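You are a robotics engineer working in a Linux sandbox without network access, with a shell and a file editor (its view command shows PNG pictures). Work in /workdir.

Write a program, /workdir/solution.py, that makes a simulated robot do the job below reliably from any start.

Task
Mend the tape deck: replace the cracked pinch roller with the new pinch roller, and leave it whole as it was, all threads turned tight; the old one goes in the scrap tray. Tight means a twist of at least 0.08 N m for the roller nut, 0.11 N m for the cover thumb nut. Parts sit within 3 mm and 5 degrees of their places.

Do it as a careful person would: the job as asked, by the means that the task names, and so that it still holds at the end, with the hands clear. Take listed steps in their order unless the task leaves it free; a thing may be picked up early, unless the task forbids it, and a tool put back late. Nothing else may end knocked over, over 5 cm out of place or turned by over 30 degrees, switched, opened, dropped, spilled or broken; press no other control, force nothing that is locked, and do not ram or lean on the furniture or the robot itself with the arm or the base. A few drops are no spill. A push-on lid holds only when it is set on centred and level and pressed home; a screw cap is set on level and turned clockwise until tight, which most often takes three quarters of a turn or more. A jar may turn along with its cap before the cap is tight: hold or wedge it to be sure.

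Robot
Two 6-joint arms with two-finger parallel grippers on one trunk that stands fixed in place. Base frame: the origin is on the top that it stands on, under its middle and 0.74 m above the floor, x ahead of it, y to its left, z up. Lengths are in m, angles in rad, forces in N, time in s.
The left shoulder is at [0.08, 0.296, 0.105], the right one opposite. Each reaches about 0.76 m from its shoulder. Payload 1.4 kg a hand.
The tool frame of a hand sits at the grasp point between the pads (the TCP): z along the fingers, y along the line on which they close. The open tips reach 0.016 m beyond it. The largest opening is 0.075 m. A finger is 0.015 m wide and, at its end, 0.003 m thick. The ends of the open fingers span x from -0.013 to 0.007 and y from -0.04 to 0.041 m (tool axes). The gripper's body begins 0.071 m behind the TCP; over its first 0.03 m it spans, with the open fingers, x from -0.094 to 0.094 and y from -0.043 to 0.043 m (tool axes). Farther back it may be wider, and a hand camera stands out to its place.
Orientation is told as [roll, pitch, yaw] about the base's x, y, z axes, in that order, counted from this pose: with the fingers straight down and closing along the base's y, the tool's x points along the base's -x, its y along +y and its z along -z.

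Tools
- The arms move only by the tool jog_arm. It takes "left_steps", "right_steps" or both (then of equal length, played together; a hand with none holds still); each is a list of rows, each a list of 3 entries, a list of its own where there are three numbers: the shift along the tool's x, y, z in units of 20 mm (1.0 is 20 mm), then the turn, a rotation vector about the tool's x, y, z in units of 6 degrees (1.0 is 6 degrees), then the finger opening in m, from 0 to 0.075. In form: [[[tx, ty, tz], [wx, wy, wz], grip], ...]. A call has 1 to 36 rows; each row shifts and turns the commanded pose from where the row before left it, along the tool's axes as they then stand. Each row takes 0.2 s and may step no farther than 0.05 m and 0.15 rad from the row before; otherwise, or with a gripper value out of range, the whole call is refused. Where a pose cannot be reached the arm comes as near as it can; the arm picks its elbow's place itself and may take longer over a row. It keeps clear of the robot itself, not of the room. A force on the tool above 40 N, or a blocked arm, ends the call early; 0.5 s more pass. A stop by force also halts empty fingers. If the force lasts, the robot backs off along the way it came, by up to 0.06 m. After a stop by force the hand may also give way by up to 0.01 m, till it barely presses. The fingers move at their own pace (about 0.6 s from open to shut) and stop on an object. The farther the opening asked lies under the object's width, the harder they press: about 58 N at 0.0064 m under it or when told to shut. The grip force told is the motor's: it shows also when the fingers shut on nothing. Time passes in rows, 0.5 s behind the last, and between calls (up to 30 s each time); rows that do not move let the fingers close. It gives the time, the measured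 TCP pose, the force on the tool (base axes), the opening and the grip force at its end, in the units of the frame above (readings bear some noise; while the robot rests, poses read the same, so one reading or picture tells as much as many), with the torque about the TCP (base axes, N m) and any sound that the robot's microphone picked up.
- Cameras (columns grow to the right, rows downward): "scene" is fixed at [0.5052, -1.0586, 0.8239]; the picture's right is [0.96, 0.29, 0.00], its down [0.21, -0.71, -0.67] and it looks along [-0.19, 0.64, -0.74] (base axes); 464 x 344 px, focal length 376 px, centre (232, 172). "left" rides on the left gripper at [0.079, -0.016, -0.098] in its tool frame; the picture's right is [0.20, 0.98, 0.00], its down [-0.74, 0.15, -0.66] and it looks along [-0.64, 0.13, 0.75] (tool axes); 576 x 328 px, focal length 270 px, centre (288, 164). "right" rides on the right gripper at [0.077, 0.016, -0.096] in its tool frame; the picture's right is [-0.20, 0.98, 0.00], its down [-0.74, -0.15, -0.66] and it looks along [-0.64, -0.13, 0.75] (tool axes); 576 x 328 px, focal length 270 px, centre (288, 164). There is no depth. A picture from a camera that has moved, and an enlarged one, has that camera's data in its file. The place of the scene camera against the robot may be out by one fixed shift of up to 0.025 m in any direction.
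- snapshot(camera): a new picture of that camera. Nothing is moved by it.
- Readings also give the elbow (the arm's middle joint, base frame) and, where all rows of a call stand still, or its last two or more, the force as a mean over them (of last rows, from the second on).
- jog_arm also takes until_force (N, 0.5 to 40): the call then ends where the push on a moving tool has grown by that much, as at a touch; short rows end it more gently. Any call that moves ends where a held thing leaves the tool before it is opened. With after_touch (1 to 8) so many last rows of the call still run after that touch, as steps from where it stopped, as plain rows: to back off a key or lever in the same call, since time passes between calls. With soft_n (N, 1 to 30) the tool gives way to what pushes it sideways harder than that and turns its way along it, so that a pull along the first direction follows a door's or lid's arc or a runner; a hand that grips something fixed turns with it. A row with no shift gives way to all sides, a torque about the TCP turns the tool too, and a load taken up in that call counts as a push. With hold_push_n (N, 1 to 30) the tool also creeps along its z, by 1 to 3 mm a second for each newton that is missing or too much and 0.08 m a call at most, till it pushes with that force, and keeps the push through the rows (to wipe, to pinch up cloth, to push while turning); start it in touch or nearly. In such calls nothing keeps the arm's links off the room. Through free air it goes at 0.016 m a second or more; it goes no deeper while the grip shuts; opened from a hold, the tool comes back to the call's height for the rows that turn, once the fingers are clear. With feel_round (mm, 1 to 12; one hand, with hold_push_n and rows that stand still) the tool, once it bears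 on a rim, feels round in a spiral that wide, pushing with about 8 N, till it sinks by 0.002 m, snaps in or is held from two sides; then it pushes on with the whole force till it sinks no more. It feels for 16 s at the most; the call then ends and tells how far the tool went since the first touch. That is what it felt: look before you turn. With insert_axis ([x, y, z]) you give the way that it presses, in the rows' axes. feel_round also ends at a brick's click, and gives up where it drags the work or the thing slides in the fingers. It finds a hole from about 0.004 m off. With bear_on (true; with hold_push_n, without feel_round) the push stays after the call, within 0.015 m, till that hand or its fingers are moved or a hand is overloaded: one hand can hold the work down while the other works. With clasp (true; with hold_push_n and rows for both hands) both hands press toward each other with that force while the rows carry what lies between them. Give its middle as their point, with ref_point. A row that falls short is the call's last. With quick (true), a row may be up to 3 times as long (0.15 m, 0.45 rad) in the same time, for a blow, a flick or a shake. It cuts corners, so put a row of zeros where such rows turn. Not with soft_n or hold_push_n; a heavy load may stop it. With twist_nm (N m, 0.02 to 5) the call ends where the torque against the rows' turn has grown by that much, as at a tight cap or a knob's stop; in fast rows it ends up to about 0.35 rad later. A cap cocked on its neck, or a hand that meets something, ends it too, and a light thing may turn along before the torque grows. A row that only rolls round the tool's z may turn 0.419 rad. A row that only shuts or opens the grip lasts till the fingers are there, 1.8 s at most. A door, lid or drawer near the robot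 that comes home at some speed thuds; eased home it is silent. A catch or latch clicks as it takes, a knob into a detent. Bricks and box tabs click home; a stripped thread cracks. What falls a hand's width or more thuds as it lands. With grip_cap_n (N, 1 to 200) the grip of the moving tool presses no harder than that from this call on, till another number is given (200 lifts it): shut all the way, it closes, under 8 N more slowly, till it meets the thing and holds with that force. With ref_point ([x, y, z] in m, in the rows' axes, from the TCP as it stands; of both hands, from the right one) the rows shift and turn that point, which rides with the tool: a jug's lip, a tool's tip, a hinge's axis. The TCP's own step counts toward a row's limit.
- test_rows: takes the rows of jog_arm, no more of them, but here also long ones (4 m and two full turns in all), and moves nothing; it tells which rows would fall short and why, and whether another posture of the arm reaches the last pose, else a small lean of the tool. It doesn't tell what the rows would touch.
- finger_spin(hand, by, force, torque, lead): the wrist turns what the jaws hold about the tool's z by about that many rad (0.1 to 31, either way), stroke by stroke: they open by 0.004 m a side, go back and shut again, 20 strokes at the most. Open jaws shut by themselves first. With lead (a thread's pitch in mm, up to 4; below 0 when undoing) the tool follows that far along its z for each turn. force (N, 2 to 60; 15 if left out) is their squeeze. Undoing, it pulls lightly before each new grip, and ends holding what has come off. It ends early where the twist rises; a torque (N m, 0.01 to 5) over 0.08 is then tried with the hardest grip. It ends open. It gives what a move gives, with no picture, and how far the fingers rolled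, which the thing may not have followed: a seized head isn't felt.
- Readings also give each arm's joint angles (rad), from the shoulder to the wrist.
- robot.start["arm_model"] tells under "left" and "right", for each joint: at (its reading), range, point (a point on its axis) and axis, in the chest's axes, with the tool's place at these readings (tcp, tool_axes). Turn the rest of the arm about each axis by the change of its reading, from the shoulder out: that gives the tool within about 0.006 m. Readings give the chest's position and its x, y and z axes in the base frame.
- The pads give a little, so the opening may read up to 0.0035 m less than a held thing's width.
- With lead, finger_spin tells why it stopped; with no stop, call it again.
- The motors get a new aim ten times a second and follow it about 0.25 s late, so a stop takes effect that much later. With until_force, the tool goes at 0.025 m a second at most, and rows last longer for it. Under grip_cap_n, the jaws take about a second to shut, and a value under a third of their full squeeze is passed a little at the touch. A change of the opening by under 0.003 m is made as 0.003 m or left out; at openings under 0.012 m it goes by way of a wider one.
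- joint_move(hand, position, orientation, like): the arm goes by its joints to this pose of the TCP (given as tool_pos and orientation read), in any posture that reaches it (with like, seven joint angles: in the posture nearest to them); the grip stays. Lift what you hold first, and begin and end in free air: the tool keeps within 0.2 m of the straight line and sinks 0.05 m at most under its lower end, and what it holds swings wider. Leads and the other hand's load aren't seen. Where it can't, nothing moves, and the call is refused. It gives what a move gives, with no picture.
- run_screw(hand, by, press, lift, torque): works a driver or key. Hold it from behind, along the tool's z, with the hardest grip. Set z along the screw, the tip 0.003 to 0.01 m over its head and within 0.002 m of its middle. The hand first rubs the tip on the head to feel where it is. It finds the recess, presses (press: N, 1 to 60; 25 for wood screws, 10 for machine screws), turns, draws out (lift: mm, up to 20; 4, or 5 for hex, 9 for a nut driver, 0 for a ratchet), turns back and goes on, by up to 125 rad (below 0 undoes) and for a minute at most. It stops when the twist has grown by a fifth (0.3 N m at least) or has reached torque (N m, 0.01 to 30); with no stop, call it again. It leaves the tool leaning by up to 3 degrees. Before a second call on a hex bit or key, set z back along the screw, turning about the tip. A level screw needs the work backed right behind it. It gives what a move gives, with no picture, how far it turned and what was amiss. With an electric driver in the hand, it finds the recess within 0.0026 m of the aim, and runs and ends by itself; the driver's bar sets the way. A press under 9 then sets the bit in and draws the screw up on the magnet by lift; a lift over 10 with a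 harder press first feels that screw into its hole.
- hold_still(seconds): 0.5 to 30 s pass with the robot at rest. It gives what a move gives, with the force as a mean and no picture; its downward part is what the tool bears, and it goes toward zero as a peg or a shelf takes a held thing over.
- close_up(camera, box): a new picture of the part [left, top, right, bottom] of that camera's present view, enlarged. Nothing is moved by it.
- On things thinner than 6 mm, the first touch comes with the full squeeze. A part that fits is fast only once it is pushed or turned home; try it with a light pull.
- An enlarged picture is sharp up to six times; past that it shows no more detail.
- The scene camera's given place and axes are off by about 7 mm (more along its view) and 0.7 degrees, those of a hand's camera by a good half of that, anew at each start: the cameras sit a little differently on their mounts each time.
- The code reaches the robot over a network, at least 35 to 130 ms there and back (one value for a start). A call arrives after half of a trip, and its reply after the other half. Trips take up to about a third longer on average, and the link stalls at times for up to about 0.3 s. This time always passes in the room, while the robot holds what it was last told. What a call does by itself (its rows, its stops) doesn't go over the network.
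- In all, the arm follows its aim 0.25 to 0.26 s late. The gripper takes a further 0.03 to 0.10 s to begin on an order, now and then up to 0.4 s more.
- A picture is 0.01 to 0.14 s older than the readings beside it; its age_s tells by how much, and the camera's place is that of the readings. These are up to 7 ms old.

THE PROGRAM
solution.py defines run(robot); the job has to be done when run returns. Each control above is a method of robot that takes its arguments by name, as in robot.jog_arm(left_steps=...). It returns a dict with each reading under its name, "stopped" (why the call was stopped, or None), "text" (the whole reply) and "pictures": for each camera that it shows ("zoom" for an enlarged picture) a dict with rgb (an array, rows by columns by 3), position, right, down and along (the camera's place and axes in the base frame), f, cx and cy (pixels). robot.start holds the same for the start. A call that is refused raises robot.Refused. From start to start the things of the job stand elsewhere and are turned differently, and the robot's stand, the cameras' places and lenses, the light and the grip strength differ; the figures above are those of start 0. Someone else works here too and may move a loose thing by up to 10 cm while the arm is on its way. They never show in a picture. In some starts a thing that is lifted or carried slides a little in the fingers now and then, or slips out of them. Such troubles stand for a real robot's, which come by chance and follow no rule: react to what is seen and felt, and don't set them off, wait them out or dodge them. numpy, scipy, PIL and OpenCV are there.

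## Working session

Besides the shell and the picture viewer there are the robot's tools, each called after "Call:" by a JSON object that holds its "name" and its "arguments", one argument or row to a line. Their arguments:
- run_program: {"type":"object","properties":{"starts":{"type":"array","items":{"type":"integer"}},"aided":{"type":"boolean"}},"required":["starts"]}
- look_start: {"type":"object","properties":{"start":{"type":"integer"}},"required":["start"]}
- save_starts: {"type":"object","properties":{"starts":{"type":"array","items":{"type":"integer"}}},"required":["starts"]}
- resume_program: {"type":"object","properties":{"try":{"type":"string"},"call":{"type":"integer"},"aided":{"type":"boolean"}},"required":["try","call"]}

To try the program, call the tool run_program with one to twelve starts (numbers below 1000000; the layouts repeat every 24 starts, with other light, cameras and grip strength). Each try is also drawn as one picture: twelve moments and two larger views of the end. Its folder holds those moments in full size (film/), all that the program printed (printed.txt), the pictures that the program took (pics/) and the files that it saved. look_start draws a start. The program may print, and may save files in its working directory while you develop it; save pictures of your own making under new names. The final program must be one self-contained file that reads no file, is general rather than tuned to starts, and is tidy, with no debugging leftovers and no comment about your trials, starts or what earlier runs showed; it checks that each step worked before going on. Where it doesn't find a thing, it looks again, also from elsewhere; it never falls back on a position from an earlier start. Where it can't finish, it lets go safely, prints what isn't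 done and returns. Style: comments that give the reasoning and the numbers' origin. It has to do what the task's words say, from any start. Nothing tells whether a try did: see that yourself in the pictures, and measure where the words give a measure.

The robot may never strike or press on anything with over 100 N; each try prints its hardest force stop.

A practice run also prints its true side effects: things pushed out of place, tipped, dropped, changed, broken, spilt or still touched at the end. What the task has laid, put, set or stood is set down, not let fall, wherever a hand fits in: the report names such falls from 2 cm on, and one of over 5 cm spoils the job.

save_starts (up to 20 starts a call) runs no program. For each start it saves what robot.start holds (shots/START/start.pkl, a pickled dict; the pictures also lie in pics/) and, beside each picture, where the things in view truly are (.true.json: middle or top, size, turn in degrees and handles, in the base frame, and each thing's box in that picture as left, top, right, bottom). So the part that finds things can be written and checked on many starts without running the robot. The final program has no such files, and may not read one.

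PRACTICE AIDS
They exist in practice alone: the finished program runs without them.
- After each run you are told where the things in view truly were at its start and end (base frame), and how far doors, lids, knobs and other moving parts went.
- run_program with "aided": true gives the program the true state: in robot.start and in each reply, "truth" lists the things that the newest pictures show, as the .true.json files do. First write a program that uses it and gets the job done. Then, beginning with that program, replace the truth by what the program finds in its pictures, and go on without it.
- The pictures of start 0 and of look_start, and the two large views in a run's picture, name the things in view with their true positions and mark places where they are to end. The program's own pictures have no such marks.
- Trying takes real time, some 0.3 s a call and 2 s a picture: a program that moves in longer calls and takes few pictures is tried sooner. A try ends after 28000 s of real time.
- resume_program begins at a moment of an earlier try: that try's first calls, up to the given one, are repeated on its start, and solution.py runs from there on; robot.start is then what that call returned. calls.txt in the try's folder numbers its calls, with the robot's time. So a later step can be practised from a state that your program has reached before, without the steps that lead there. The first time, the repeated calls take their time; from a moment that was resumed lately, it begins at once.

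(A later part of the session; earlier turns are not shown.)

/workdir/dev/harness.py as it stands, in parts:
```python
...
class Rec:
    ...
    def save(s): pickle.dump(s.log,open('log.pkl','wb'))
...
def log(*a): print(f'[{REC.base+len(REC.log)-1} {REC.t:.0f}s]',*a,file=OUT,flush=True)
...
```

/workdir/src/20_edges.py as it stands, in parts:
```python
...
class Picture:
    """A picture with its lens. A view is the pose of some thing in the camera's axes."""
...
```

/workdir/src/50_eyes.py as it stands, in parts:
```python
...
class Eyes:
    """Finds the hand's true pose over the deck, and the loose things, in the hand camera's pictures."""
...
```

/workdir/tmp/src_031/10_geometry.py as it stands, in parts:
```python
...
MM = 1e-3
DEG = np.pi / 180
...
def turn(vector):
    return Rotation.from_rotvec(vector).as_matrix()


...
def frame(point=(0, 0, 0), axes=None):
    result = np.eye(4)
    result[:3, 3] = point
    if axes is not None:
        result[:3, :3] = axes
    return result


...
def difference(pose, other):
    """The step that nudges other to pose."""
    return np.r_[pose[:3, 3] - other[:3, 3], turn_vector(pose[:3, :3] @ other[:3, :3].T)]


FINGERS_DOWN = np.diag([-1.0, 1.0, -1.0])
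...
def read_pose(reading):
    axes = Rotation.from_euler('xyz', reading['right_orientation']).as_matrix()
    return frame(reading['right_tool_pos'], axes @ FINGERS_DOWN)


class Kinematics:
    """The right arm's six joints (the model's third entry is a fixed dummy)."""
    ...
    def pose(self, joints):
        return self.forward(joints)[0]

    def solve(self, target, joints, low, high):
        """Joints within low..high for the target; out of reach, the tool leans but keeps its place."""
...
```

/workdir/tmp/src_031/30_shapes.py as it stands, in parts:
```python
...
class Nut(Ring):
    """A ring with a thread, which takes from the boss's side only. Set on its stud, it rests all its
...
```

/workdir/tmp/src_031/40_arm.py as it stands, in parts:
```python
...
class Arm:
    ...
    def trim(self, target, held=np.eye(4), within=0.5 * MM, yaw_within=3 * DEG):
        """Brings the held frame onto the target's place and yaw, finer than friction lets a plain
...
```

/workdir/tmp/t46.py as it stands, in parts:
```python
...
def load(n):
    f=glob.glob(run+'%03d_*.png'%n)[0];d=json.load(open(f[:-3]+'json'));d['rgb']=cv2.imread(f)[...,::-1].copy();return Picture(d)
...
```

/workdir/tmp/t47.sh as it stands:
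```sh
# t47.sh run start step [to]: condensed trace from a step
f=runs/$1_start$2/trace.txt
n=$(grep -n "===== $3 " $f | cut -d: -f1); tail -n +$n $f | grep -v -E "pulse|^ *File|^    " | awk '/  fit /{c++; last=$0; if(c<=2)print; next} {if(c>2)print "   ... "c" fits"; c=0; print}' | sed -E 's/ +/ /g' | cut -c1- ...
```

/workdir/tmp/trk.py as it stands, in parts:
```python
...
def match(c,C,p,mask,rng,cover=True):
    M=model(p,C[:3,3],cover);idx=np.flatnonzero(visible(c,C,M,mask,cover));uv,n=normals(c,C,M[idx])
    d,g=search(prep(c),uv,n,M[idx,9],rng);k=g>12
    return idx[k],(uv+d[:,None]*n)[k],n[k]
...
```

View /workdir/tmp/a.png

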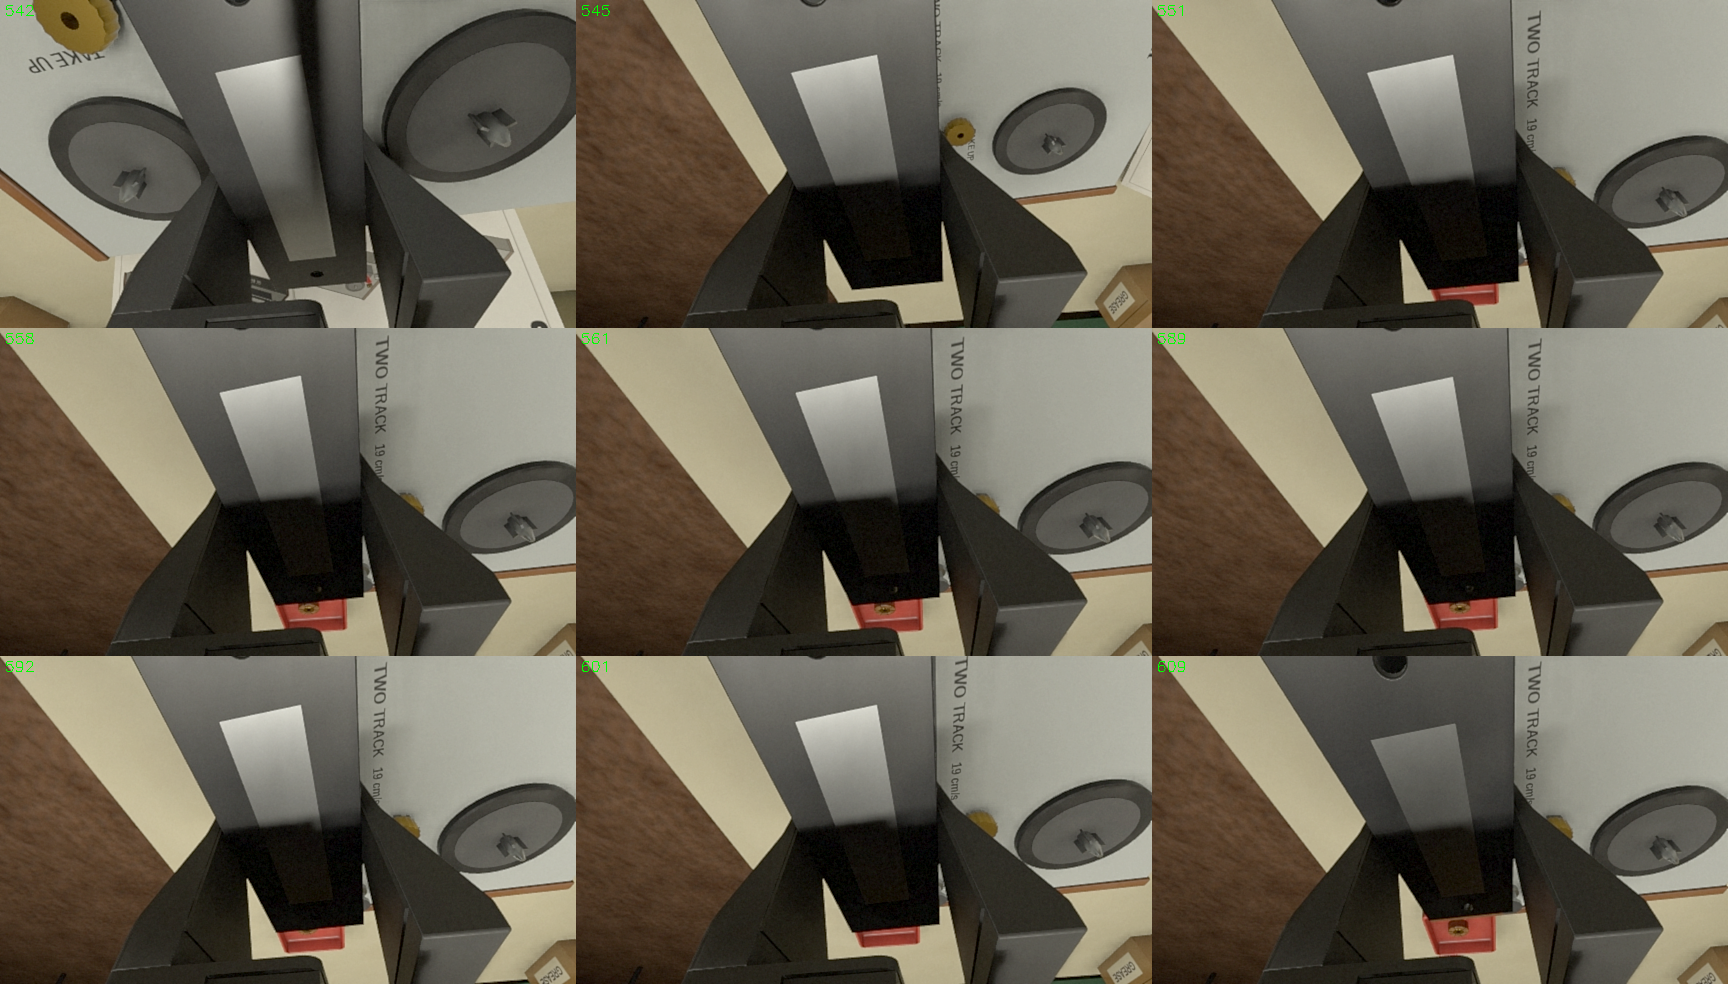

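```bash
cd /workdir && python3 - <<'E'
import pickle,numpy as np
L=pickle.load(open('runs/036_start111/log.pkl','rb'))
for i in list(range(758,770))+[794,795,796]:
    n,k,r=L[i]
    P,tv,op=r['state']
    t=r['text'];ex=[l for l in t.splitlines() if 'short' in l or 'stop' in l or 'sound' in l or 'thud' in l]
    print(i,n,len(k.get('right_steps',[])),np.round(r.get('right_joint angles',0),2),(P[:3,3]*1e3).round(0),str(ex)[:260])
for j in L[0][2]['arm_model']['right']['joints'] if 'joints' in L[0][2]['arm_model']['right'] else []: print(j['range'],end=' ')
E
bash tmp/t47.sh 036 114 12 | grep -v -E " look |fits" | cut -c1-165 | sed -n 12,75p
```

```text
758 jog_arm 3 [-0.36 -0.07  0.    1.97  1.09  1.67  0.39] [ -3.  -1. 103.] []
759 jog_arm 4 [-0.36 -0.07  0.    1.97  1.09  1.67  0.39] [ -3.  -1. 103.] []
760 jog_arm 14 [-0.36 -0.07  0.    1.94  1.12  1.67  0.38] [ -3.  -1. 102.] []
761 jog_arm 14 [-0.35 -0.05  0.    1.69  1.24  1.73  0.39] [ -3.  -1. 109.] []
762 jog_arm 9 [-0.39  0.06  0.    1.55  1.25  1.73  0.38] [ 27.   2. 169.] []
763 jog_arm 15 [ 0.07  0.27  0.    1.34  1.32  1.64 -0.73] [ 60.   4. 177.] []
764 jog_arm 6 [ 0.07  0.3   0.    1.27  1.28  1.76 -0.73] [ 33. 134. 170.] []
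765 jog_arm 5 [ 0.08  0.27  0.    1.28  1.37  1.65 -0.73] [ 63. 139. 185.] []
766 jog_arm 4 [ 0.08  0.29  0.    1.27  1.3   1.76 -0.73] [ 32. 135. 184.] []
767 jog_arm 5 [ 0.08  0.27  0.    1.27  1.38  1.64 -0.73] [ 58. 138. 188.] []
768 jog_arm 3 [ 0.08  0.27  0.    1.27  1.29  1.75 -0.73] [ 31. 135. 187.] []
769 jog_arm 5 [ 0.08  0.27  0.    1.28  1.38  1.64 -0.73] [ 58. 138. 194.] []
794 jog_arm 4 [ 0.08  0.27  0.    1.28  1.29  1.76 -0.73] [ 30. 134. 185.] []
795 jog_arm 1 [ 0.08  0.27  0.    1.28  1.28  1.77 -0.73] [ 57. 136. 190.] []
796 jog_arm 4 [ 0.08  0.27  0.    1.3   1.16  1.9  -0.74] [ 59. 137. 191.] []
[585 939s] SLID [1.7 0.2 2.2]
[587 939s] chose room 10 lean 1 roll 30
[592 944s] fit left thumb nut 0.97 57/78 [ 1.4 0.3 16.9] d [-0. 0.1 0. ] [-0. 0. 0.] 
[593 947s] down p [-65.8 65.9 87.3] yaw 77.7 tilt [ 1.3 -0.6] F 0.3 -0.3 4.5 M -0.02 -0.02 0.02 w 21.3 22.8 [-0.2 1. 1.9]
[595 949s] search left thumb nut 0.70 [-65.2 66. 81.5]
[596 949s] fit left thumb nut 0.92 72/78 [-65.4 65.5 68.5] d [-0.2 -0.5 0. ] [ 0. -0. 0.] 
[596 949s] fit left thumb nut 0.91 71/78 [-65.4 65.5 68.5] d [0.8 0.5 0. ] [ 0. -0. 0.] 
[598 949s] chose room 10 lean 0 roll 30
[601 953s] search left thumb nut 0.91 [-65.4 65.5 81.5]
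[602 953s] fit left thumb nut 0.94 73/78 [-65.3 65.5 68.5] d [ 0. -0. 0.] [-0. -0. 0.] 
[602 953s] fit left thumb nut 0.94 73/78 [-65.3 65.5 68.5] d [ 0. -0. 0.] [-0. -0. 0.] 
[604 955s] at left thumb nut err [-0.1 -0.3 0.9] yaw 77.8 tilt [-0.1 -0. ] F -0.4 0.7 0.2 M -0.06 -0.03 -0.02 w 37.2 0.1
[607 957s] fit left thumb nut 1.00 59/78 [-65.4 65.4 68.5] d [-0.1 -0. 0. ] [ 0. -0. 0.] 
[607 957s] holds p [-65.4 65.1 87.4] yaw 77.9 tilt [-0.1 -0. ] F 0.3 -0.9 0.3 M 0.0 0.03 0.0 w 21.3 25.1 held [-0.4 0.1 18.9]
[612 962s] fit left thumb nut 0.93 55/78 [ 2.3 0.5 18.9] d [2.6 0.4 0. ] [-0. -0. 0.] 
[612 962s] fit left thumb nut 0.95 57/78 [ 0.8 0.3 20.4] d [1.2 0.2 1.4] [ 0. -1.6 0. ] 
[615 964s] fit left thumb nut 0.90 54/78 [ 0.9 0.3 20.4] d [ 0. 0. -0.] [-0. -0. -0.] 
[615 964s] lined [ 0.8 -0.2 -0.4] [-0.1 -0. -0.1]
[622 970s] fit left thumb nut 0.95 57/78 [ 0.9 0.3 20.4] d [-0. -0. 0.] [-0. 0. -0.] 
[622 970s] lined [-0.2 0.1 -0.4] [-0. 0.2 -0.1]
[623 972s] sunk p [-69. 2. 145.3] yaw 66.6 tilt [-2.2 1. ] F -0.3 1.1 7.0 M 0.03 -0.03 0.01 w 21.3 24.2 [-0.2 0.1 2. ]
[624 974s] slid p [-68.7 1.4 147.9] yaw 66.5 tilt [-1.7 0.5] F 0.5 0.5 -0.3 M -0.02 -0.01 0.02 w 21.3 24.1 [ 0.4 -0.3 -0.5]
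[627 975s] fit left thumb nut 0.93 56/78 [ 0.9 0.3 20.4] d [0. 0. 0.] [-0. 0. -0.] 
[627 975s] lined [-0.5 -0. -0.4] [ 0.1 0.1 -0.3]
[628 977s] sunk p [-68.6 2.2 145.3] yaw 66.6 tilt [-2.2 1.1] F 1.0 0.6 5.9 M 0.0 -0.04 0.01 w 21.3 24.5 [0.2 0.4 2. ]
[629 980s] slid p [-69.3 1.5 148.7] yaw 66.8 tilt [-1.3 0.4] F 0.6 0.1 -0.4 M 0.0 0.0 -0.01 w 21.3 24.1 [-0.4 -0.4 0.4]
[632 981s] fit left thumb nut 0.93 56/78 [ 0.8 0.3 20.4] d [-0. -0. 0.] [-0. 0. -0.] 
[632 981s] lined [ 0.8 0.5 -0.4] [-0. 0. 0.]
[637 984s] fit left thumb nut 0.93 56/78 [ 0.9 0.3 20.4] d [0. 0. 0.] [-0. 0. -0.] 
[637 984s] lined [ 0.2 0.7 -0.3] [0.1 0.3 0. ]
[644 989s] fit left thumb nut 0.97 58/78 [ 0.8 0.2 20.4] d [-0. -0. 0.] [-0. 0. -0.] 
[644 989s] lined [ 0. 0.1 -0.4] [-0.1 0.3 0. ]
[645 992s] sunk p [-68.1 1.9 145.5] yaw 66.4 tilt [-2.1 0.9] F 0.0 0.8 6.0 M 0.05 -0.01 0.04 w 21.3 25.0 [0.7 0.1 2.2]
[646 994s] slid p [-69.1 1.4 148.9] yaw 66.5 tilt [-1.3 0.3] F 0.0 0.2 -0.3 M 0.0 0.0 0.01 w 21.3 24.7 [-0.9 -0.2 0.6]
[649 995s] fit left thumb nut 0.93 56/78 [ 0.8 0.3 20.4] d [-0. 0. -0.] [ 0. -0. 0.] 
[649 995s] lined [-1.6 -1. -0.5] [-0.5 0.5 -0.1]
[656 1000s] fit left thumb nut 0.88 53/78 [ 0.8 0.3 20.4] d [ 0. -0. -0.] [ 0. -0. 0.] 
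[656 1000s] lined [ 0. -1. -0.4] [-0.5 0.1 -0. ]
[665 1007s] fit left thumb nut 0.95 57/78 [ 0.9 0.3 20.4] d [0. 0. 0.] [-0. 0. -0.] 
[665 1007s] lined [-0.2 0.3 -0.4] [-0.2 0.2 -0. ]
[666 1010s] sunk p [-69.6 2.5 145.2] yaw 66.3 tilt [-2.1 1.2] F 0.7 0.5 5.2 M 0.02 -0.03 0.02 w 21.3 24.7 [-0.9 0.7 1.9]
[667 1012s] slid p [-70.2 1.8 148.5] yaw 66.3 tilt [-1.5 0.4] F 0.6 -0.3 0.5 M -0.01 0.03 0.01 w 21.3 24.2 [-0.4 -0.6 0.1]
[670 1013s] fit left thumb nut 0.87 52/78 [ 0.8 0.2 20.4] d [-0. -0. -0.] [ 0. -0. 0.] 
[670 1013s] lined [2. 0.1 0.2] [ 0.3 -0.2 -0.2]
[675 1016s] fit left thumb nut 0.90 54/78 [ 0.8 0.2 20.3] d [ 0. -0. -0.] [ 0. -0. 0.] 
[675 1016s] lined [ 0.3 -0. 0.3] [ 0.3 0.2 -0.2]
[676 1018s] sunk p [-69.4 1. 139.1] yaw 66.6 tilt [-3.2 2. ] F 0.9 0.2 0.7 M 0.01 0.02 -0.01 w 21.3 24.5 [-0.9 -1.2 -4.1]
[677 1020s] slid p [-69.9 0.5 137.1] yaw 66.5 tilt [-0.9 -0.1] F 0.2 0.8 5.8 M 0.01 0.03 0.0 w 21.3 23.9 [0.2 0.2 4. ]
[678 1021s] slid p [-69.8 0.6 136.9] yaw 66.5 tilt [-1. -0.2] F 1.8 0.8 7.8 M 0.02 0.01 0.01 w 21.3 24.8 [0.2 0.1 5.8]
[679 1022s] MISS err [-0.4 0.1 8.7] yaw 66.6 tilt [-0.9 -0.2] F 2.4 0.9 9.5 M 0.08 0.07 0.02 w 21.3 24.7
[679 1022s] slid p [-69.9 0.9 136.8] yaw 66.6 tilt [-0.9 -0.2] F 2.4 0.9 9.5 M 0.08 0.07 0.02 w 21.3 24.7 [-0.1 0.3 8.7]
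[680 1025s] slid p [-70.8 1. 143.5] yaw 66.7 tilt [-2.1 1. ] F -0.1 -0.8 -1.2 M 0.01 -0.04 -0.01 w 21.3 24.0 [-1.3 -0.3 -4.8]
[683 1026s] fit left thumb nut 0.78 47/78 [ 1.1 0.3 20.4] d [0.3 0. 0. ] [0. 0. 0.] 
[683 1026s] lined [1.6 2. 1.5] [ 0.5 -0.3 0.3]
[687 1029s] fit left thumb nut 0.85 51/78 [ 1.1 0.3 20.4] d [-0. 0. 0.] [0. 0. 0.] 
[687 1029s] lined [-0.1 0. -0.5] [-0.5 0.7 0.3]
[688 1031s] sunk p [-68.2 3.3 145.5] yaw 66.3 tilt [-1.9 0.6] F 1.4 0.7 7.4 M 0.02 0.01 0.0 w 21.3 24.1 [0.6 1.4 2.2]
[689 1033s] slid p [-68.4 2.8 147.6] yaw 66.2 tilt [-1.9 0.6] F -0.8 -0.9 -0.9 M 0.01 -0.01 0.0 w 21.3 23.8 [-0.2 -0.5 -0.8]
[692 1034s] fit left thumb nut 0.87 52/78 [ 1.1 0.2 20.4] d [-0. -0. 0.] [-0. 0. -0.] 
[692 1034s] lined [-0.4 -0.2 -0. ] [ 0.5 -0.1 0.1]
[693 1036s] sunk p [-69.5 1. 137.8] yaw 66.2 tilt [-4.2 2.8] F -0.2 0.6 0.7 M 0.02 -0.02 0.04 w 21.3 24.2 [-1.4 -1.7 -5.5]
[694 1038s] slid p [-69.8 0.7 137.3] yaw 66.4 tilt [-1.3 -0.2] F 0.3 -0.4 5.2 M 0.07 0.01 -0.01 w 21.3 24.2 [0.7 0.7 4.1]
[695 1039s] MISS err [ 0. -0.2 6. ] yaw 66.3 tilt [-1.3 -0.2] F 2.8 0.7 7.8 M 0.05 -0.01 -0.02 w 21.3 23.7
[695 1039s] slid p [-69.5 0.5 137.2] yaw 66.3 tilt [-1.3 -0.2] F 2.8 0.7 7.8 M 0.05 -0.01 -0.02 w 21.3 23.7 [ 0.3 -0.1 6. ]
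```

```bash
cd /workdir && cat src/10_geometry.py | sed -n 20,200p; grep -E "^\[(7[45][0-9]|76[0-6]) " runs/036_start111/trace.txt | grep -v -E "pulse|MISS" | sed -E 's/ +/ /g' | cut -c1-170 | tail -14; python3 - <<'E'
import pickle,numpy as np
L=pickle.load(open('runs/036_start111/log.pkl','rb'))
print([j['range'] for j in L[0][2]['arm_model']['right']['joints']])
E
```

```text
from scipy.spatial import ConvexHull
from scipy.spatial.transform import Rotation

MM = 1e-3
DEG = np.pi / 180
WIDE = 0.075        # the gripper's largest opening


class Failure(Exception):
    """A step did not work."""


class Cramped(Failure):
    """There is no room for the hand."""


class Lost(Failure):
    """A thing is not where it was thought to be, or no longer in the fingers."""


class Blocked(Lost):
    """The hand did not get where it was sent."""


# ---------------------------------------------------------------- geometry

def wrapped(angle):
    return (angle + np.pi) % (2 * np.pi) - np.pi


def ramp(total, step):
    """Stations up to the total, at most a step apart, and closer at the start and the end."""
    count = int(abs(total) / step) + 3
    steps = np.minimum(np.minimum(np.arange(1, count + 1), np.arange(count, 0, -1)), 3)
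    return total * np.cumsum(steps) / steps.sum()


def turn(vector):
    return Rotation.from_rotvec(vector).as_matrix()


def turn_vector(matrix):
    return Rotation.from_matrix(matrix[:3, :3]).as_rotvec()


def frame(point=(0, 0, 0), axes=None):
    result = np.eye(4)
    result[:3, 3] = point
    if axes is not None:
        result[:3, :3] = axes
    return result


def inverse(pose):
    return frame(-pose[:3, :3].T @ pose[:3, 3], pose[:3, :3].T)


def apply(pose, points):
    return np.asarray(points) @ pose[:3, :3].T + pose[:3, 3]


def nudged(pose, step):
    """The pose shifted by step[:3] and turned about its own origin by step[3:]."""
    return frame(pose[:3, 3] + step[:3], turn(step[3:]) @ pose[:3, :3])


def difference(pose, other):
    """The step that nudges other to pose."""
    return np.r_[pose[:3, 3] - other[:3, 3], turn_vector(pose[:3, :3] @ other[:3, :3].T)]


FINGERS_DOWN = np.diag([-1.0, 1.0, -1.0])


def upright(point, yaw):
    """A tool pose with the fingers straight down; the hand camera looks along yaw."""
    return frame(point, turn([0, 0, yaw]) @ FINGERS_DOWN)


def leaning(yaw, lean):
    """The same at the origin, leant about the line on which the fingers close, its wrist towards yaw."""
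    return upright((0, 0, 0), yaw) @ frame(axes=turn([0, lean, 0]))


def yaw_of(tool):
    return np.arctan2(-tool[1, 0], -tool[0, 0])


def lean_of(tool):
    return np.arccos(min(-tool[2, 2], 1))


def level(point, yaw=0.0):
    """The pose of a thing that stands level."""
    return frame(point, turn([0, 0, yaw]))


def tilt_of(pose):
    return np.arccos(np.clip(pose[2, 2], -1, 1))


def heading(pose):
    return np.arctan2(pose[1, 0], pose[0, 0])


def raised(pose, height):
    return frame(pose[:3, 3] + [0, 0, height], pose[:3, :3])


def backed(tool, distance):
    """The tool drawn back along its fingers."""
    return tool @ frame((0, 0, -distance))


class Solid:
    """A convex body, given by its corners."""

    def __init__(self, corners):
        self.corners, self.faces = corners, ConvexHull(corners).equations

    def beyond(self, points):
        return (points @ self.faces[:, :3].T + self.faces[:, 3]).min(0).max()

    def gap(self, pose, other):
        """At least this much room lies between this body, set at the pose, and the other."""
        return max(other.beyond(apply(pose, self.corners)), self.beyond(apply(inverse(pose), other.corners)))


def read_pose(reading):
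    axes = Rotation.from_euler('xyz', reading['right_orientation']).as_matrix()
    return frame(reading['right_tool_pos'], axes @ FINGERS_DOWN)


class Kinematics:
    """The right arm's six joints (the model's third entry is a fixed dummy)."""
    JOINTS = [0, 1, 3, 4, 5, 6]

    def __init__(self, start):
        model = start['arm_model']['right']
        chest = frame(start['chest position'], np.array(start['chest axes']).T)
        self.at = np.array(model['at'])[self.JOINTS]
        self.low, self.high = np.array(model['range'])[self.JOINTS].T
        self.points = apply(chest, np.array(model['point'])[self.JOINTS])
        axes = np.array(model['axis'])[self.JOINTS] @ chest[:3, :3].T
        self.axes = axes / np.linalg.norm(axes, axis=1, keepdims=True)
        tool_axes = Rotation.from_matrix(np.array(model['tool_axes']).T).as_matrix()
        self.tool = chest @ frame(model['tcp'], tool_axes)

    def forward(self, joints):
        """The tool's pose and the Jacobian of its shift and turn."""
        chain, points, axes = np.eye(4), [], []
        for point, axis, r in zip(self.points, self.axes, turn(self.axes * (joints - self.at)[:, None])):
            points.append(apply(chain, point))
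            axes.append(chain[:3, :3] @ axis)
            chain = chain @ frame(point - r @ point, r)
        tool = chain @ self.tool
        return tool, np.c_[np.cross(axes, tool[:3, 3] - points), axes].T

    def pose(self, joints):
        return self.forward(joints)[0]

    def solve(self, target, joints, low, high):
        """Joints within low..high for the target; out of reach, the tool leans but keeps its place."""
        weight = np.array([1, 1, 1, 0.01, 0.01, 0.01])
        joints = np.clip(joints, low, high)
        for _ in range(40):
            tool, jacobian = self.forward(joints)
            error, jacobian = weight * difference(target, tool), weight[:, None] * jacobian
            end, steps = (joints >= high) * 1 - (joints <= low), []
            for free in product(*((1, 0) if at_end else (1,) for at_end in end)):     # at its end it may stay
                part = jacobian * free
                step = np.linalg.solve(part.T @ part + 1e-8 * np.eye(6), part.T @ error)
                if np.all(step * end <= 0):
                    steps.append(step)
            step = min(steps, key=lambda step: np.linalg.norm(jacobian @ step - error))
            size = np.abs(step).max()
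            joints = np.clip(joints + step * min(1, 0.3 / max(size, 1e-9)), low, high)
            if size < 1e-5:
                break
        return joints

[747 1144s] fit head cover 0.10 17/174 [ 2.9 -0.4 47.9] d [-0.3 -0.5 -0.1] [-0.1 0.5 0.1] 
[747 1144s] fit head cover 0.08 14/174 [ 3.1 -0.4 47.8] d [-0.1 -0.4 -0.2] [-0.1 0.1 0.3] 
[747 1144s] fit head cover 0.08 13/174 [ 3.1 -0.3 47.8] d [-0.1 -0.3 -0.2] [-0.1 -0.3 0.7] 
[747 1144s] lined [3. 0.8 0.3] [ 0.4 0.5 -0.2]
[756 1155s] sunk p [ -1.9 -0.7 108.3] yaw 0.5 tilt [-1.4 -7.8] F -4.6 5.8 2.7 M 0.12 0.11 0.08 w 55.6 22.2 [-1.4 -1.8 -4.9]
[757 1157s] slid p [ -2.6 -0.8 102.9] yaw 0.4 tilt [-0.2 -9.1] F -6.4 6.1 9.6 M -0.1 -0.04 -0.03 w 55.6 23.0 [-0. 0.5 7.7]
[758 1158s] slid p [ -2.6 -0.8 102.6] yaw 0.4 tilt [-0.2 -9. ] F -4.2 5.4 14.4 M 0.02 0.19 0.07 w 55.6 22.2 [-0.1 0. 9.4]
[759 1160s] slid p [ -2.6 -0.8 102.5] yaw 0.4 tilt [-0.2 -9. ] F -5.2 5.1 16.0 M -0.01 0.15 0.06 w 55.6 22.9 [ 0. 0. 12.3]
[760 1163s] slid p [ -2.6 -0.9 109.4] yaw 1.0 tilt [-0.3 -8.9] F -5.9 5.3 -3.0 M 0.09 0.02 0.09 w 55.6 22.7 [-0.1 -0.1 -8.8]
[760 1163s] LOST ion.py", line 1632, in shift
[761 1167s] slid p [ 27.1 2.2 168.7] yaw 0.2 tilt [ -1.1 -16.1] F 0.7 -1.0 -0.9 M -0.01 -0.01 0.02 w 55.6 23.1 [33.3 2.7 -5.2]
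[762 1169s] slid p [ 60.2 4.3 176.6] yaw -1.1 tilt [ -1.4 -16.9] F -1.2 -0.1 -0.8 M -0.02 -0.01 0.0 w 55.6 22.7 [33.5 2. 2.8]
[764 1175s] LOST el
[766 1178s] LOST elTraceback (most recent call last):
  File "<stdin>", line 3, in <module>
KeyError: 'joints'
```

```bash
cd /workdir && cat > tmp/t48.py <<'E'
import pickle,numpy as np,glob
exec(''.join(open(f).read() for f in sorted(glob.glob('src/[0-6]*.py'))))
np.set_printoptions(precision=3,suppress=True,linewidth=200)
L=pickle.load(open('runs/036_start111/log.pkl','rb'))
K=Kinematics(L[0][2]);print(K.low,K.high)
cmd=read_pose(L[0][2]);q=np.array(L[0][2]['right_joint angles'])[K.JOINTS]
for i,(n,k,r) in enumerate(L):
    if n!='jog_arm': continue
    for s,w,g in k['right_steps']:
        cmd=cmd@frame(np.array(s)*.02,turn(np.array(w)*6*DEG))
        q=K.solve(cmd,q,K.low-1,K.high+1)
    if r['stopped'] or 'short by' in r['text']:
        print(i,'stop',r['stopped']);cmd=read_pose(r)
    if i in (553,556,604,607,617,626,655,658,706,709) or 756<=i<770: print(i,'cmd',q,'read',np.array(r['right_joint angles'])[K.JOINTS],r['right_ft_force'])
print(L[764][2]['text'][:900])
E
python3 tmp/t48.py | tail -48 | cut -c1-220; grep -E "offsets" runs/036_start111/trace.txt
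```

```text
[-2.583 -1.536  0.035 -1.536  0.035 -2.059] [3.019 2.059 3.054 1.536 3.107 2.059]
516 stop stopped in row 17 (right hand): the torque grew by the amount asked; the commanded pose is now the measured one
553 cmd [-0.386  0.044  1.909  1.161  1.599  0.466] read [-0.382  0.038  1.892  1.175  1.6    0.396] [0.1, -0.2, 3.4]
556 cmd [-0.388  0.038  1.823  1.252  1.599  0.466] read [-0.384  0.038  1.826  1.248  1.602  0.396] [-0.7, 1.2, -0.9]
604 cmd [-0.392  0.032  1.896  1.17   1.609  0.449] read [-0.387  0.023  1.876  1.192  1.604  0.377] [-3.0, 0.6, 4.7]
607 cmd [-0.384  0.02   1.816  1.261  1.609  0.452] read [-0.38   0.023  1.819  1.257  1.607  0.38 ] [0.6, -0.6, -0.2]
617 cmd [-0.387  0.027  1.816  1.228  1.62   0.447] read [-0.382  0.031  1.817  1.251  1.609  0.377] [-0.7, 0.7, -0.7]
626 cmd [-0.387  0.022  1.816  1.214  1.635  0.446] read [-0.382  0.033  1.817  1.251  1.614  0.377] [-0.4, 0.9, -1.5]
655 cmd [-0.358 -0.083  2.006  1.021  1.713  0.469] read [-0.356 -0.101  1.988  1.07   1.66   0.394] [-1.5, 1.4, 6.5]
658 cmd [-0.359 -0.076  1.907  1.112  1.711  0.458] read [-0.356 -0.082  1.923  1.138  1.663  0.384] [-2.5, 1.2, -2.0]
706 cmd [-0.363 -0.066  1.99   0.967  1.713  0.467] read [-0.36  -0.091  1.981  1.075  1.658  0.394] [-4.1, 3.9, 8.4]
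709 cmd [-0.359 -0.075  1.907  1.06   1.714  0.47 ] read [-0.353 -0.086  1.927  1.131  1.669  0.396] [-4.9, 4.3, -0.1]
756 cmd [-0.359 -0.037  1.912  0.999  1.78   0.471] read [-0.349 -0.045  1.92   1.134  1.681  0.4  ] [-4.6, 5.8, 2.7]
757 cmd [-0.375 -0.048  1.976  0.921  1.762  0.455] read [-0.356 -0.073  1.965  1.087  1.667  0.391] [-6.4, 6.1, 9.6]
758 cmd [-0.374 -0.045  1.981  0.913  1.762  0.455] read [-0.356 -0.072  1.967  1.086  1.667  0.391] [-4.2, 5.4, 14.4]
759 cmd [-0.375 -0.043  1.99   0.901  1.762  0.454] read [-0.356 -0.072  1.967  1.086  1.667  0.391] [-5.2, 5.1, 16.0]
760 cmd [-0.365 -0.066  1.902  1.014  1.764  0.463] read [-0.356 -0.072  1.939  1.117  1.669  0.384] [-5.9, 5.3, -3.0]
761 cmd [-0.346 -0.078  1.693  1.238  1.769  0.473] read [-0.353 -0.052  1.689  1.236  1.731  0.389] [0.7, -1.0, -0.9]
762 cmd [-0.395  0.037  1.558  1.251  1.757  0.441] read [-0.387  0.058  1.55   1.251  1.733  0.377] [-1.2, -0.1, -0.8]
763 cmd [ 0.051  0.288  1.3    1.327  1.658 -0.68 ] read [ 0.072  0.271  1.337  1.321  1.644 -0.728] [0.6, 1.3, -0.7]
764 cmd [ 0.05   0.311  1.239  1.285  1.797 -0.689] read [ 0.072  0.298  1.267  1.281  1.761 -0.73 ] [2.5, 0.6, 0.1]
765 cmd [ 0.055  0.295  1.248  1.372  1.659 -0.676] read [ 0.077  0.271  1.281  1.368  1.646 -0.728] [0.0, 0.7, -0.2]
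766 cmd [ 0.058  0.301  1.235  1.289  1.801 -0.688] read [ 0.08   0.288  1.267  1.297  1.761 -0.73 ] [0.6, -0.5, -0.6]
767 cmd [ 0.058  0.29   1.234  1.383  1.661 -0.674] read [ 0.077  0.269  1.269  1.377  1.642 -0.73 ] [0.4, -0.3, -0.2]
768 cmd [ 0.057  0.296  1.241  1.283  1.797 -0.689] read [ 0.079  0.271  1.269  1.29   1.754 -0.73 ] [1.3, -0.1, 0.5]
769 cmd [ 0.058  0.29   1.234  1.383  1.661 -0.674] read [ 0.079  0.271  1.276  1.379  1.642 -0.728] [1.4, -0.3, -1.0]
time: 1174.6
left_tool_pos: [0.2976, 0.2402, 0.1176]
left_orientation: [-0.012, 0.005, -0.012]
left_ft_force: [0.9, 0.4, 0.1]
left_moment: [-0.02, -0.02, 0.0]
left_width: 0.075
left_grip_force: 0.0
left_joint angles: [0.204, 0.065, 0.0, 1.791, 1.292, 1.559, 0.192]
left_elbow: [0.0961, 0.2929, 0.368]
right_tool_pos: [0.4417, -0.3329, 0.187]
right_orientation: [-0.335, -0.096, 0.789]
right_ft_force: [2.5, 0.6, 0.1]
right_moment: [0.05, 0.0, 0.0]
right_width: 0.0556
right_grip_force: 22.3
right_joint angles: [0.072, 0.298, 0.0, 1.267, 1.281, 1.761, -0.73]
right_elbow: [0.1569, -0.2931, 0.357]
right joints allow a turn about the tool's z of: [2.967, -1.222]
chest position: [0.0, -0.0001, 0.1047]
chest axes: [[1.0, 0.0, 0.0], [0.0, 1.0, 0.0], [0.0, 0.0, 1.0]]
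[20 24s] offsets [ 0.   0.1  0.1  0.6 -1.5  0.2]
```

```bash
cd /workdir && bash tmp/t47.sh 036 114 12 | awk '$1 ~ /\[[0-9]+/ {n=substr($1,2)+0; if(n>695) print; next} /Lost|Blocked|Failure/' | grep -v -E " look |lined|MISS|chose" | sed -E 's/ M [-0-9. ]+ w / w /' | cut -c1-150 | tail -n 75
```

```text
[696 1041s] slid p [-69.6 0.9 137.1] yaw 66.4 tilt [-1.2 -0.2] F 1.8 0.8 11.0 w 21.3 24.3 [-0.1 0.4 8.9]
[697 1044s] slid p [-69.2 0.4 144.7] yaw 66.4 tilt [-2.5 1.2] F 1.2 -0.6 0.2 w 21.3 24.0 [-0.1 -0.9 -3.7]
[700 1045s] fit left thumb nut 0.87 52/78 [ 1.6 0.3 20.4] d [0.5 0. 0. ] [0. 0. 0.] 
[710 1053s] fit left thumb nut 0.87 52/78 [ 1.6 0.3 20.5] d [0. 0. 0.] [-0. 0. -0.] 
[720 1061s] fit left thumb nut 0.85 51/78 [ 1.6 0.3 20.5] d [-0. -0. 0.] [0. 0. 0.] 
[730 1070s] fit left thumb nut 0.87 52/78 [ 1.6 0.3 20.5] d [-0. 0. 0.] [0. 0. 0.] 
[740 1078s] fit left thumb nut 0.88 53/78 [ 1.6 0.3 20.5] d [-0. -0. 0.] [0. 0. 0.] 
[749 1088s] sunk p [-68.9 2. 138.7] yaw 66.3 tilt [-3.3 2.2] F -2.0 -0.2 0.1 w 21.3 24.0 [-0.9 -0.9 -4.6]
[750 1090s] slid p [-69.4 1. 137.5] yaw 66.2 tilt [-1.2 0. ] F -0.9 0.5 6.3 w 21.3 23.5 [ 0.3 -0.2 4.2]
[751 1091s] slid p [-69.6 1.5 137.4] yaw 66.3 tilt [-1.3 0.1] F -0.9 -0.4 7.9 w 21.3 24.5 [-0.2 0.4 6.2]
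[752 1092s] slid p [-69.6 1.3 137.2] yaw 66.4 tilt [-1.2 -0.3] F 1.3 0.8 11.2 w 21.3 24.2 [ 0.1 -0.1 8.9]
[753 1095s] slid p [-69.2 2. 142.7] yaw 66.4 tilt [-1.9 0.5] F -0.9 0.3 0.2 w 21.3 23.9 [ 0.1 0.5 -5.7]
[753 1095s] LOST py", line 1632, in shift
<run_path>.Blocked: the left thumb nut does not go on
[754 1096s] slid p [-69.4 1.9 144.6] yaw 66.4 tilt [-1.6 0.2] F -3.8 -0.1 -2.1 w 21.3 23.7 [-0.1 0. -4.9]
[755 1098s] slid p [-69.3 2.1 144.2] yaw 66.4 tilt [-1.8 0.5] F -3.0 -0.8 -1.3 w 21.3 24.1 [ 0. 0.1 -5.2]
[756 1099s] slid p [-69.4 2. 144.3] yaw 66.4 tilt [-1.8 0.4] F -2.6 -0.3 -1.7 w 21.3 24.3 [-0.1 -0.1 -5.1]
[757 1100s] slid p [-69.3 2.1 144.4] yaw 66.4 tilt [-1.8 0.4] F -2.3 -0.2 -1.4 w 21.3 24.7 [ 0.1 0.1 -5. ]
[758 1101s] LOST Traceback (most recent call last):
<run_path>.Lost: the left thumb nut sticks on its pin
[758 1101s] HUNT left thumb nut
[762 1104s] fit left thumb nut 0.90 70/78 [-70.1 0.4 115.1] d [-0.4 0. 5.1] [ 0. -0. -0.] 
[762 1104s] fit left thumb nut 0.91 71/78 [-70.1 0.3 115.3] d [-0.4 -0.1 1.6] [ 0. -0. 0.] 
[764 1104s] EXAMINED left thumb nut stands [-70.4 -0.1 124. ] tilt 2
[767 1114s] HUNT left thumb nut
[771 1118s] fit left thumb nut 0.94 73/78 [-70.3 0.4 114.6] d [-0.6 0. 4.6] [ 0. -0. 0.] 
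[771 1118s] fit left thumb nut 0.95 74/78 [-70.3 0.4 114.7] d [-0.6 -0. 1.1] [ 0. -0. 0.] 
[773 1118s] EXAMINED left thumb nut stands [-71.1 -1.4 125.2] tilt 2
[776 1128s] HUNT left thumb nut
[780 1131s] fit left thumb nut 0.94 73/78 [-70.1 0.5 115.1] d [-0.4 0.1 5.1] [ 0. -0. -0.] 
[780 1131s] fit left thumb nut 0.94 73/78 [-70.1 0.4 115.2] d [-0.4 -0. 1.6] [ 0. -0. -0.] 
[782 1131s] EXAMINED left thumb nut stands [-70.6 0.1 123.8] tilt 3
[785 1141s] HUNT left thumb nut
[789 1145s] fit left thumb nut 0.94 73/78 [-70.1 0.5 115.2] d [-0.4 0.1 5.2] [ 0. -0. 0.] 
[789 1145s] fit left thumb nut 0.95 74/78 [-70.1 0.4 115.3] d [-0.4 0. 1.6] [ 0. -0. -0.] 
[791 1145s] EXAMINED left thumb nut stands [-70.5 -0.2 124.1] tilt 2
[793 1153s] back err [ 6.7 5.8 -1.2] yaw 162.7 tilt [ 1.4 -1.6] F -0.5 -0.4 1.2 w 36.9 0.6
[802 1163s] HUNT left thumb nut
[806 1166s] fit left thumb nut 0.91 71/78 [-70.1 0.5 115.1] d [-0.4 0.1 5.1] [ 0. -0. -0.] 
[806 1166s] fit left thumb nut 0.91 71/78 [-70.1 0.4 115.3] d [-0.4 -0. 1.6] [ 0. -0. 0.] 
[808 1166s] EXAMINED left thumb nut stands [-70.6 -1.1 125.4] tilt 2
[809 1171s] Traceback (most recent call last):
<run_path>.Failure: the left thumb nut does not run down its thread
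```

```bash
cd /workdir
cat > tmp/t49.py <<'E'
"""offline: held fit of nuts before set_down vs. contact height"""
import sys,glob,re,pickle,numpy as np
exec(''.join(open(f).read() for f in sorted(glob.glob('src/[0-6]*.py'))))
def log(*a): pass
np.set_printoptions(precision=1,suppress=True,linewidth=200)
NUT={'thumb':lambda:Nut('t',(11.0,2.7),13,(0,0,110),123,(66,64),0.8,0.11),'roller':lambda:Nut('r',(11.5,3.3),11.3,(0,0,93.7),102,(118,-14),1.0,0.08)}
def vec(s): return np.array([float(x) for x in s.split()])
def one(d):
    try: L=pickle.load(open(d+'/log.pkl','rb'))
    except Exception: return []
    T=open(d+'/trace.txt').read().splitlines();out=[]
    if not T[0].startswith('[0 '): return []
    for i,l in enumerate(T):
        m=re.match(r'\[(\d+) .*down p \[(.*?)\].* F (\S+) (\S+) (\S+) ',l)
        if not m or 'nut' not in T[i-1]+T[i-2]: continue
        j=i-1
        while ' fit ' not in T[j]: j-=1
        while ' fit ' in T[j-1]: j-=1
        f=re.match(r'\[(\d+) .*fit (.*?) \d\.\d\d \S+ \[(.*?)\] d \[(.*?)\]',T[j])
        if 'nut' not in f[2]: continue
        n,k,r=L[int(f[1])]
        if n!='close_up': continue
        before=(vec(f[3])-vec(f[4]))*MM;e=Eyes.__new__(Eyes);e.tool_view=r['state'][1]
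        class A: opening=r['state'][2]
        e.arm=A;p=Picture(r['pictures']['zoom']);nut=NUT['thumb' if 'thumb' in f[2] else 'roller']()
        res=[]
        for y0,spread in ((0,[2,.5,2]),(1,[2,.5,2]),(1,[1,.5,4]),(1,[.7,.5,4])):
            held=frame(before*[1,1-y0,1],FINGERS_DOWN)
            fit=e.fit(nut,e.tool_view,held,[2*MM,2*MM,.2*MM,.1*DEG,.1*DEG,2*DEG],p)
            if not fit.good or np.linalg.norm(difference(fit.pose,held)[:3])>.6*MM:
                s=e.fit(nut,e.tool_view,held,np.r_[np.array(spread)*MM,.3*DEG,4*DEG,DEG],p);fit=s if s.count>.9*fit.count else fit
            res.append(fit.pose[2,3]/MM)
        z=vec(m[2])[2]-68.5
        out.append([before[2]/MM-z,*(np.array(res)-z),float(m[5]),*(before[:2]/MM)])
    return out
from multiprocessing import Pool
with Pool(6) as P: R=np.array(sum(P.map(one,sorted(glob.glob('runs/02[5-9]_*')+glob.glob('runs/03[06]_*'))),[]))
np.save('tmp/t49.npy',R);print(len(R))
for name,sel in(('all',R[:,5]>-9),('contact',R[:,5]>2)):
    print(name,sel.sum());print(np.percentile(R[sel],[0,5,50,95,100],axis=0))
E
nproc; free -g | head -2; timeout 550 python3 tmp/t49.py
```

```text
2
               total        used        free      shared  buff/cache   available
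Mem:               3           0           3           0           0           3
201
all 201
[[-3.2 -4.  -4.3 -5.5 -5.4 -1.2 -2.6 -2.7]
 [-1.1 -1.1 -1.1 -1.1 -1.1  0.4 -1.3 -1.9]
 [ 0.5  1.2  0.5  1.   1.1  2.2 -0.2 -0.9]
 [ 1.4  2.1  1.4  2.   2.3  4.2  0.9  0.2]
 [ 2.   3.1  2.   2.5  2.8  7.9  5.5  1.3]]
contact 107
[[-3.2 -4.  -4.3 -5.5 -5.4  2.1 -1.9 -2.1]
 [-1.7 -1.8 -1.8 -1.8 -1.8  2.1 -1.2 -1.8]
 [ 0.5  0.9  0.4  0.8  1.   2.8 -0.2 -0.7]
 [ 1.4  2.   1.2  1.9  2.2  4.5  1.5  0.3]
 [ 2.   2.5  2.   2.2  2.5  7.9  2.1  1.3]]
```

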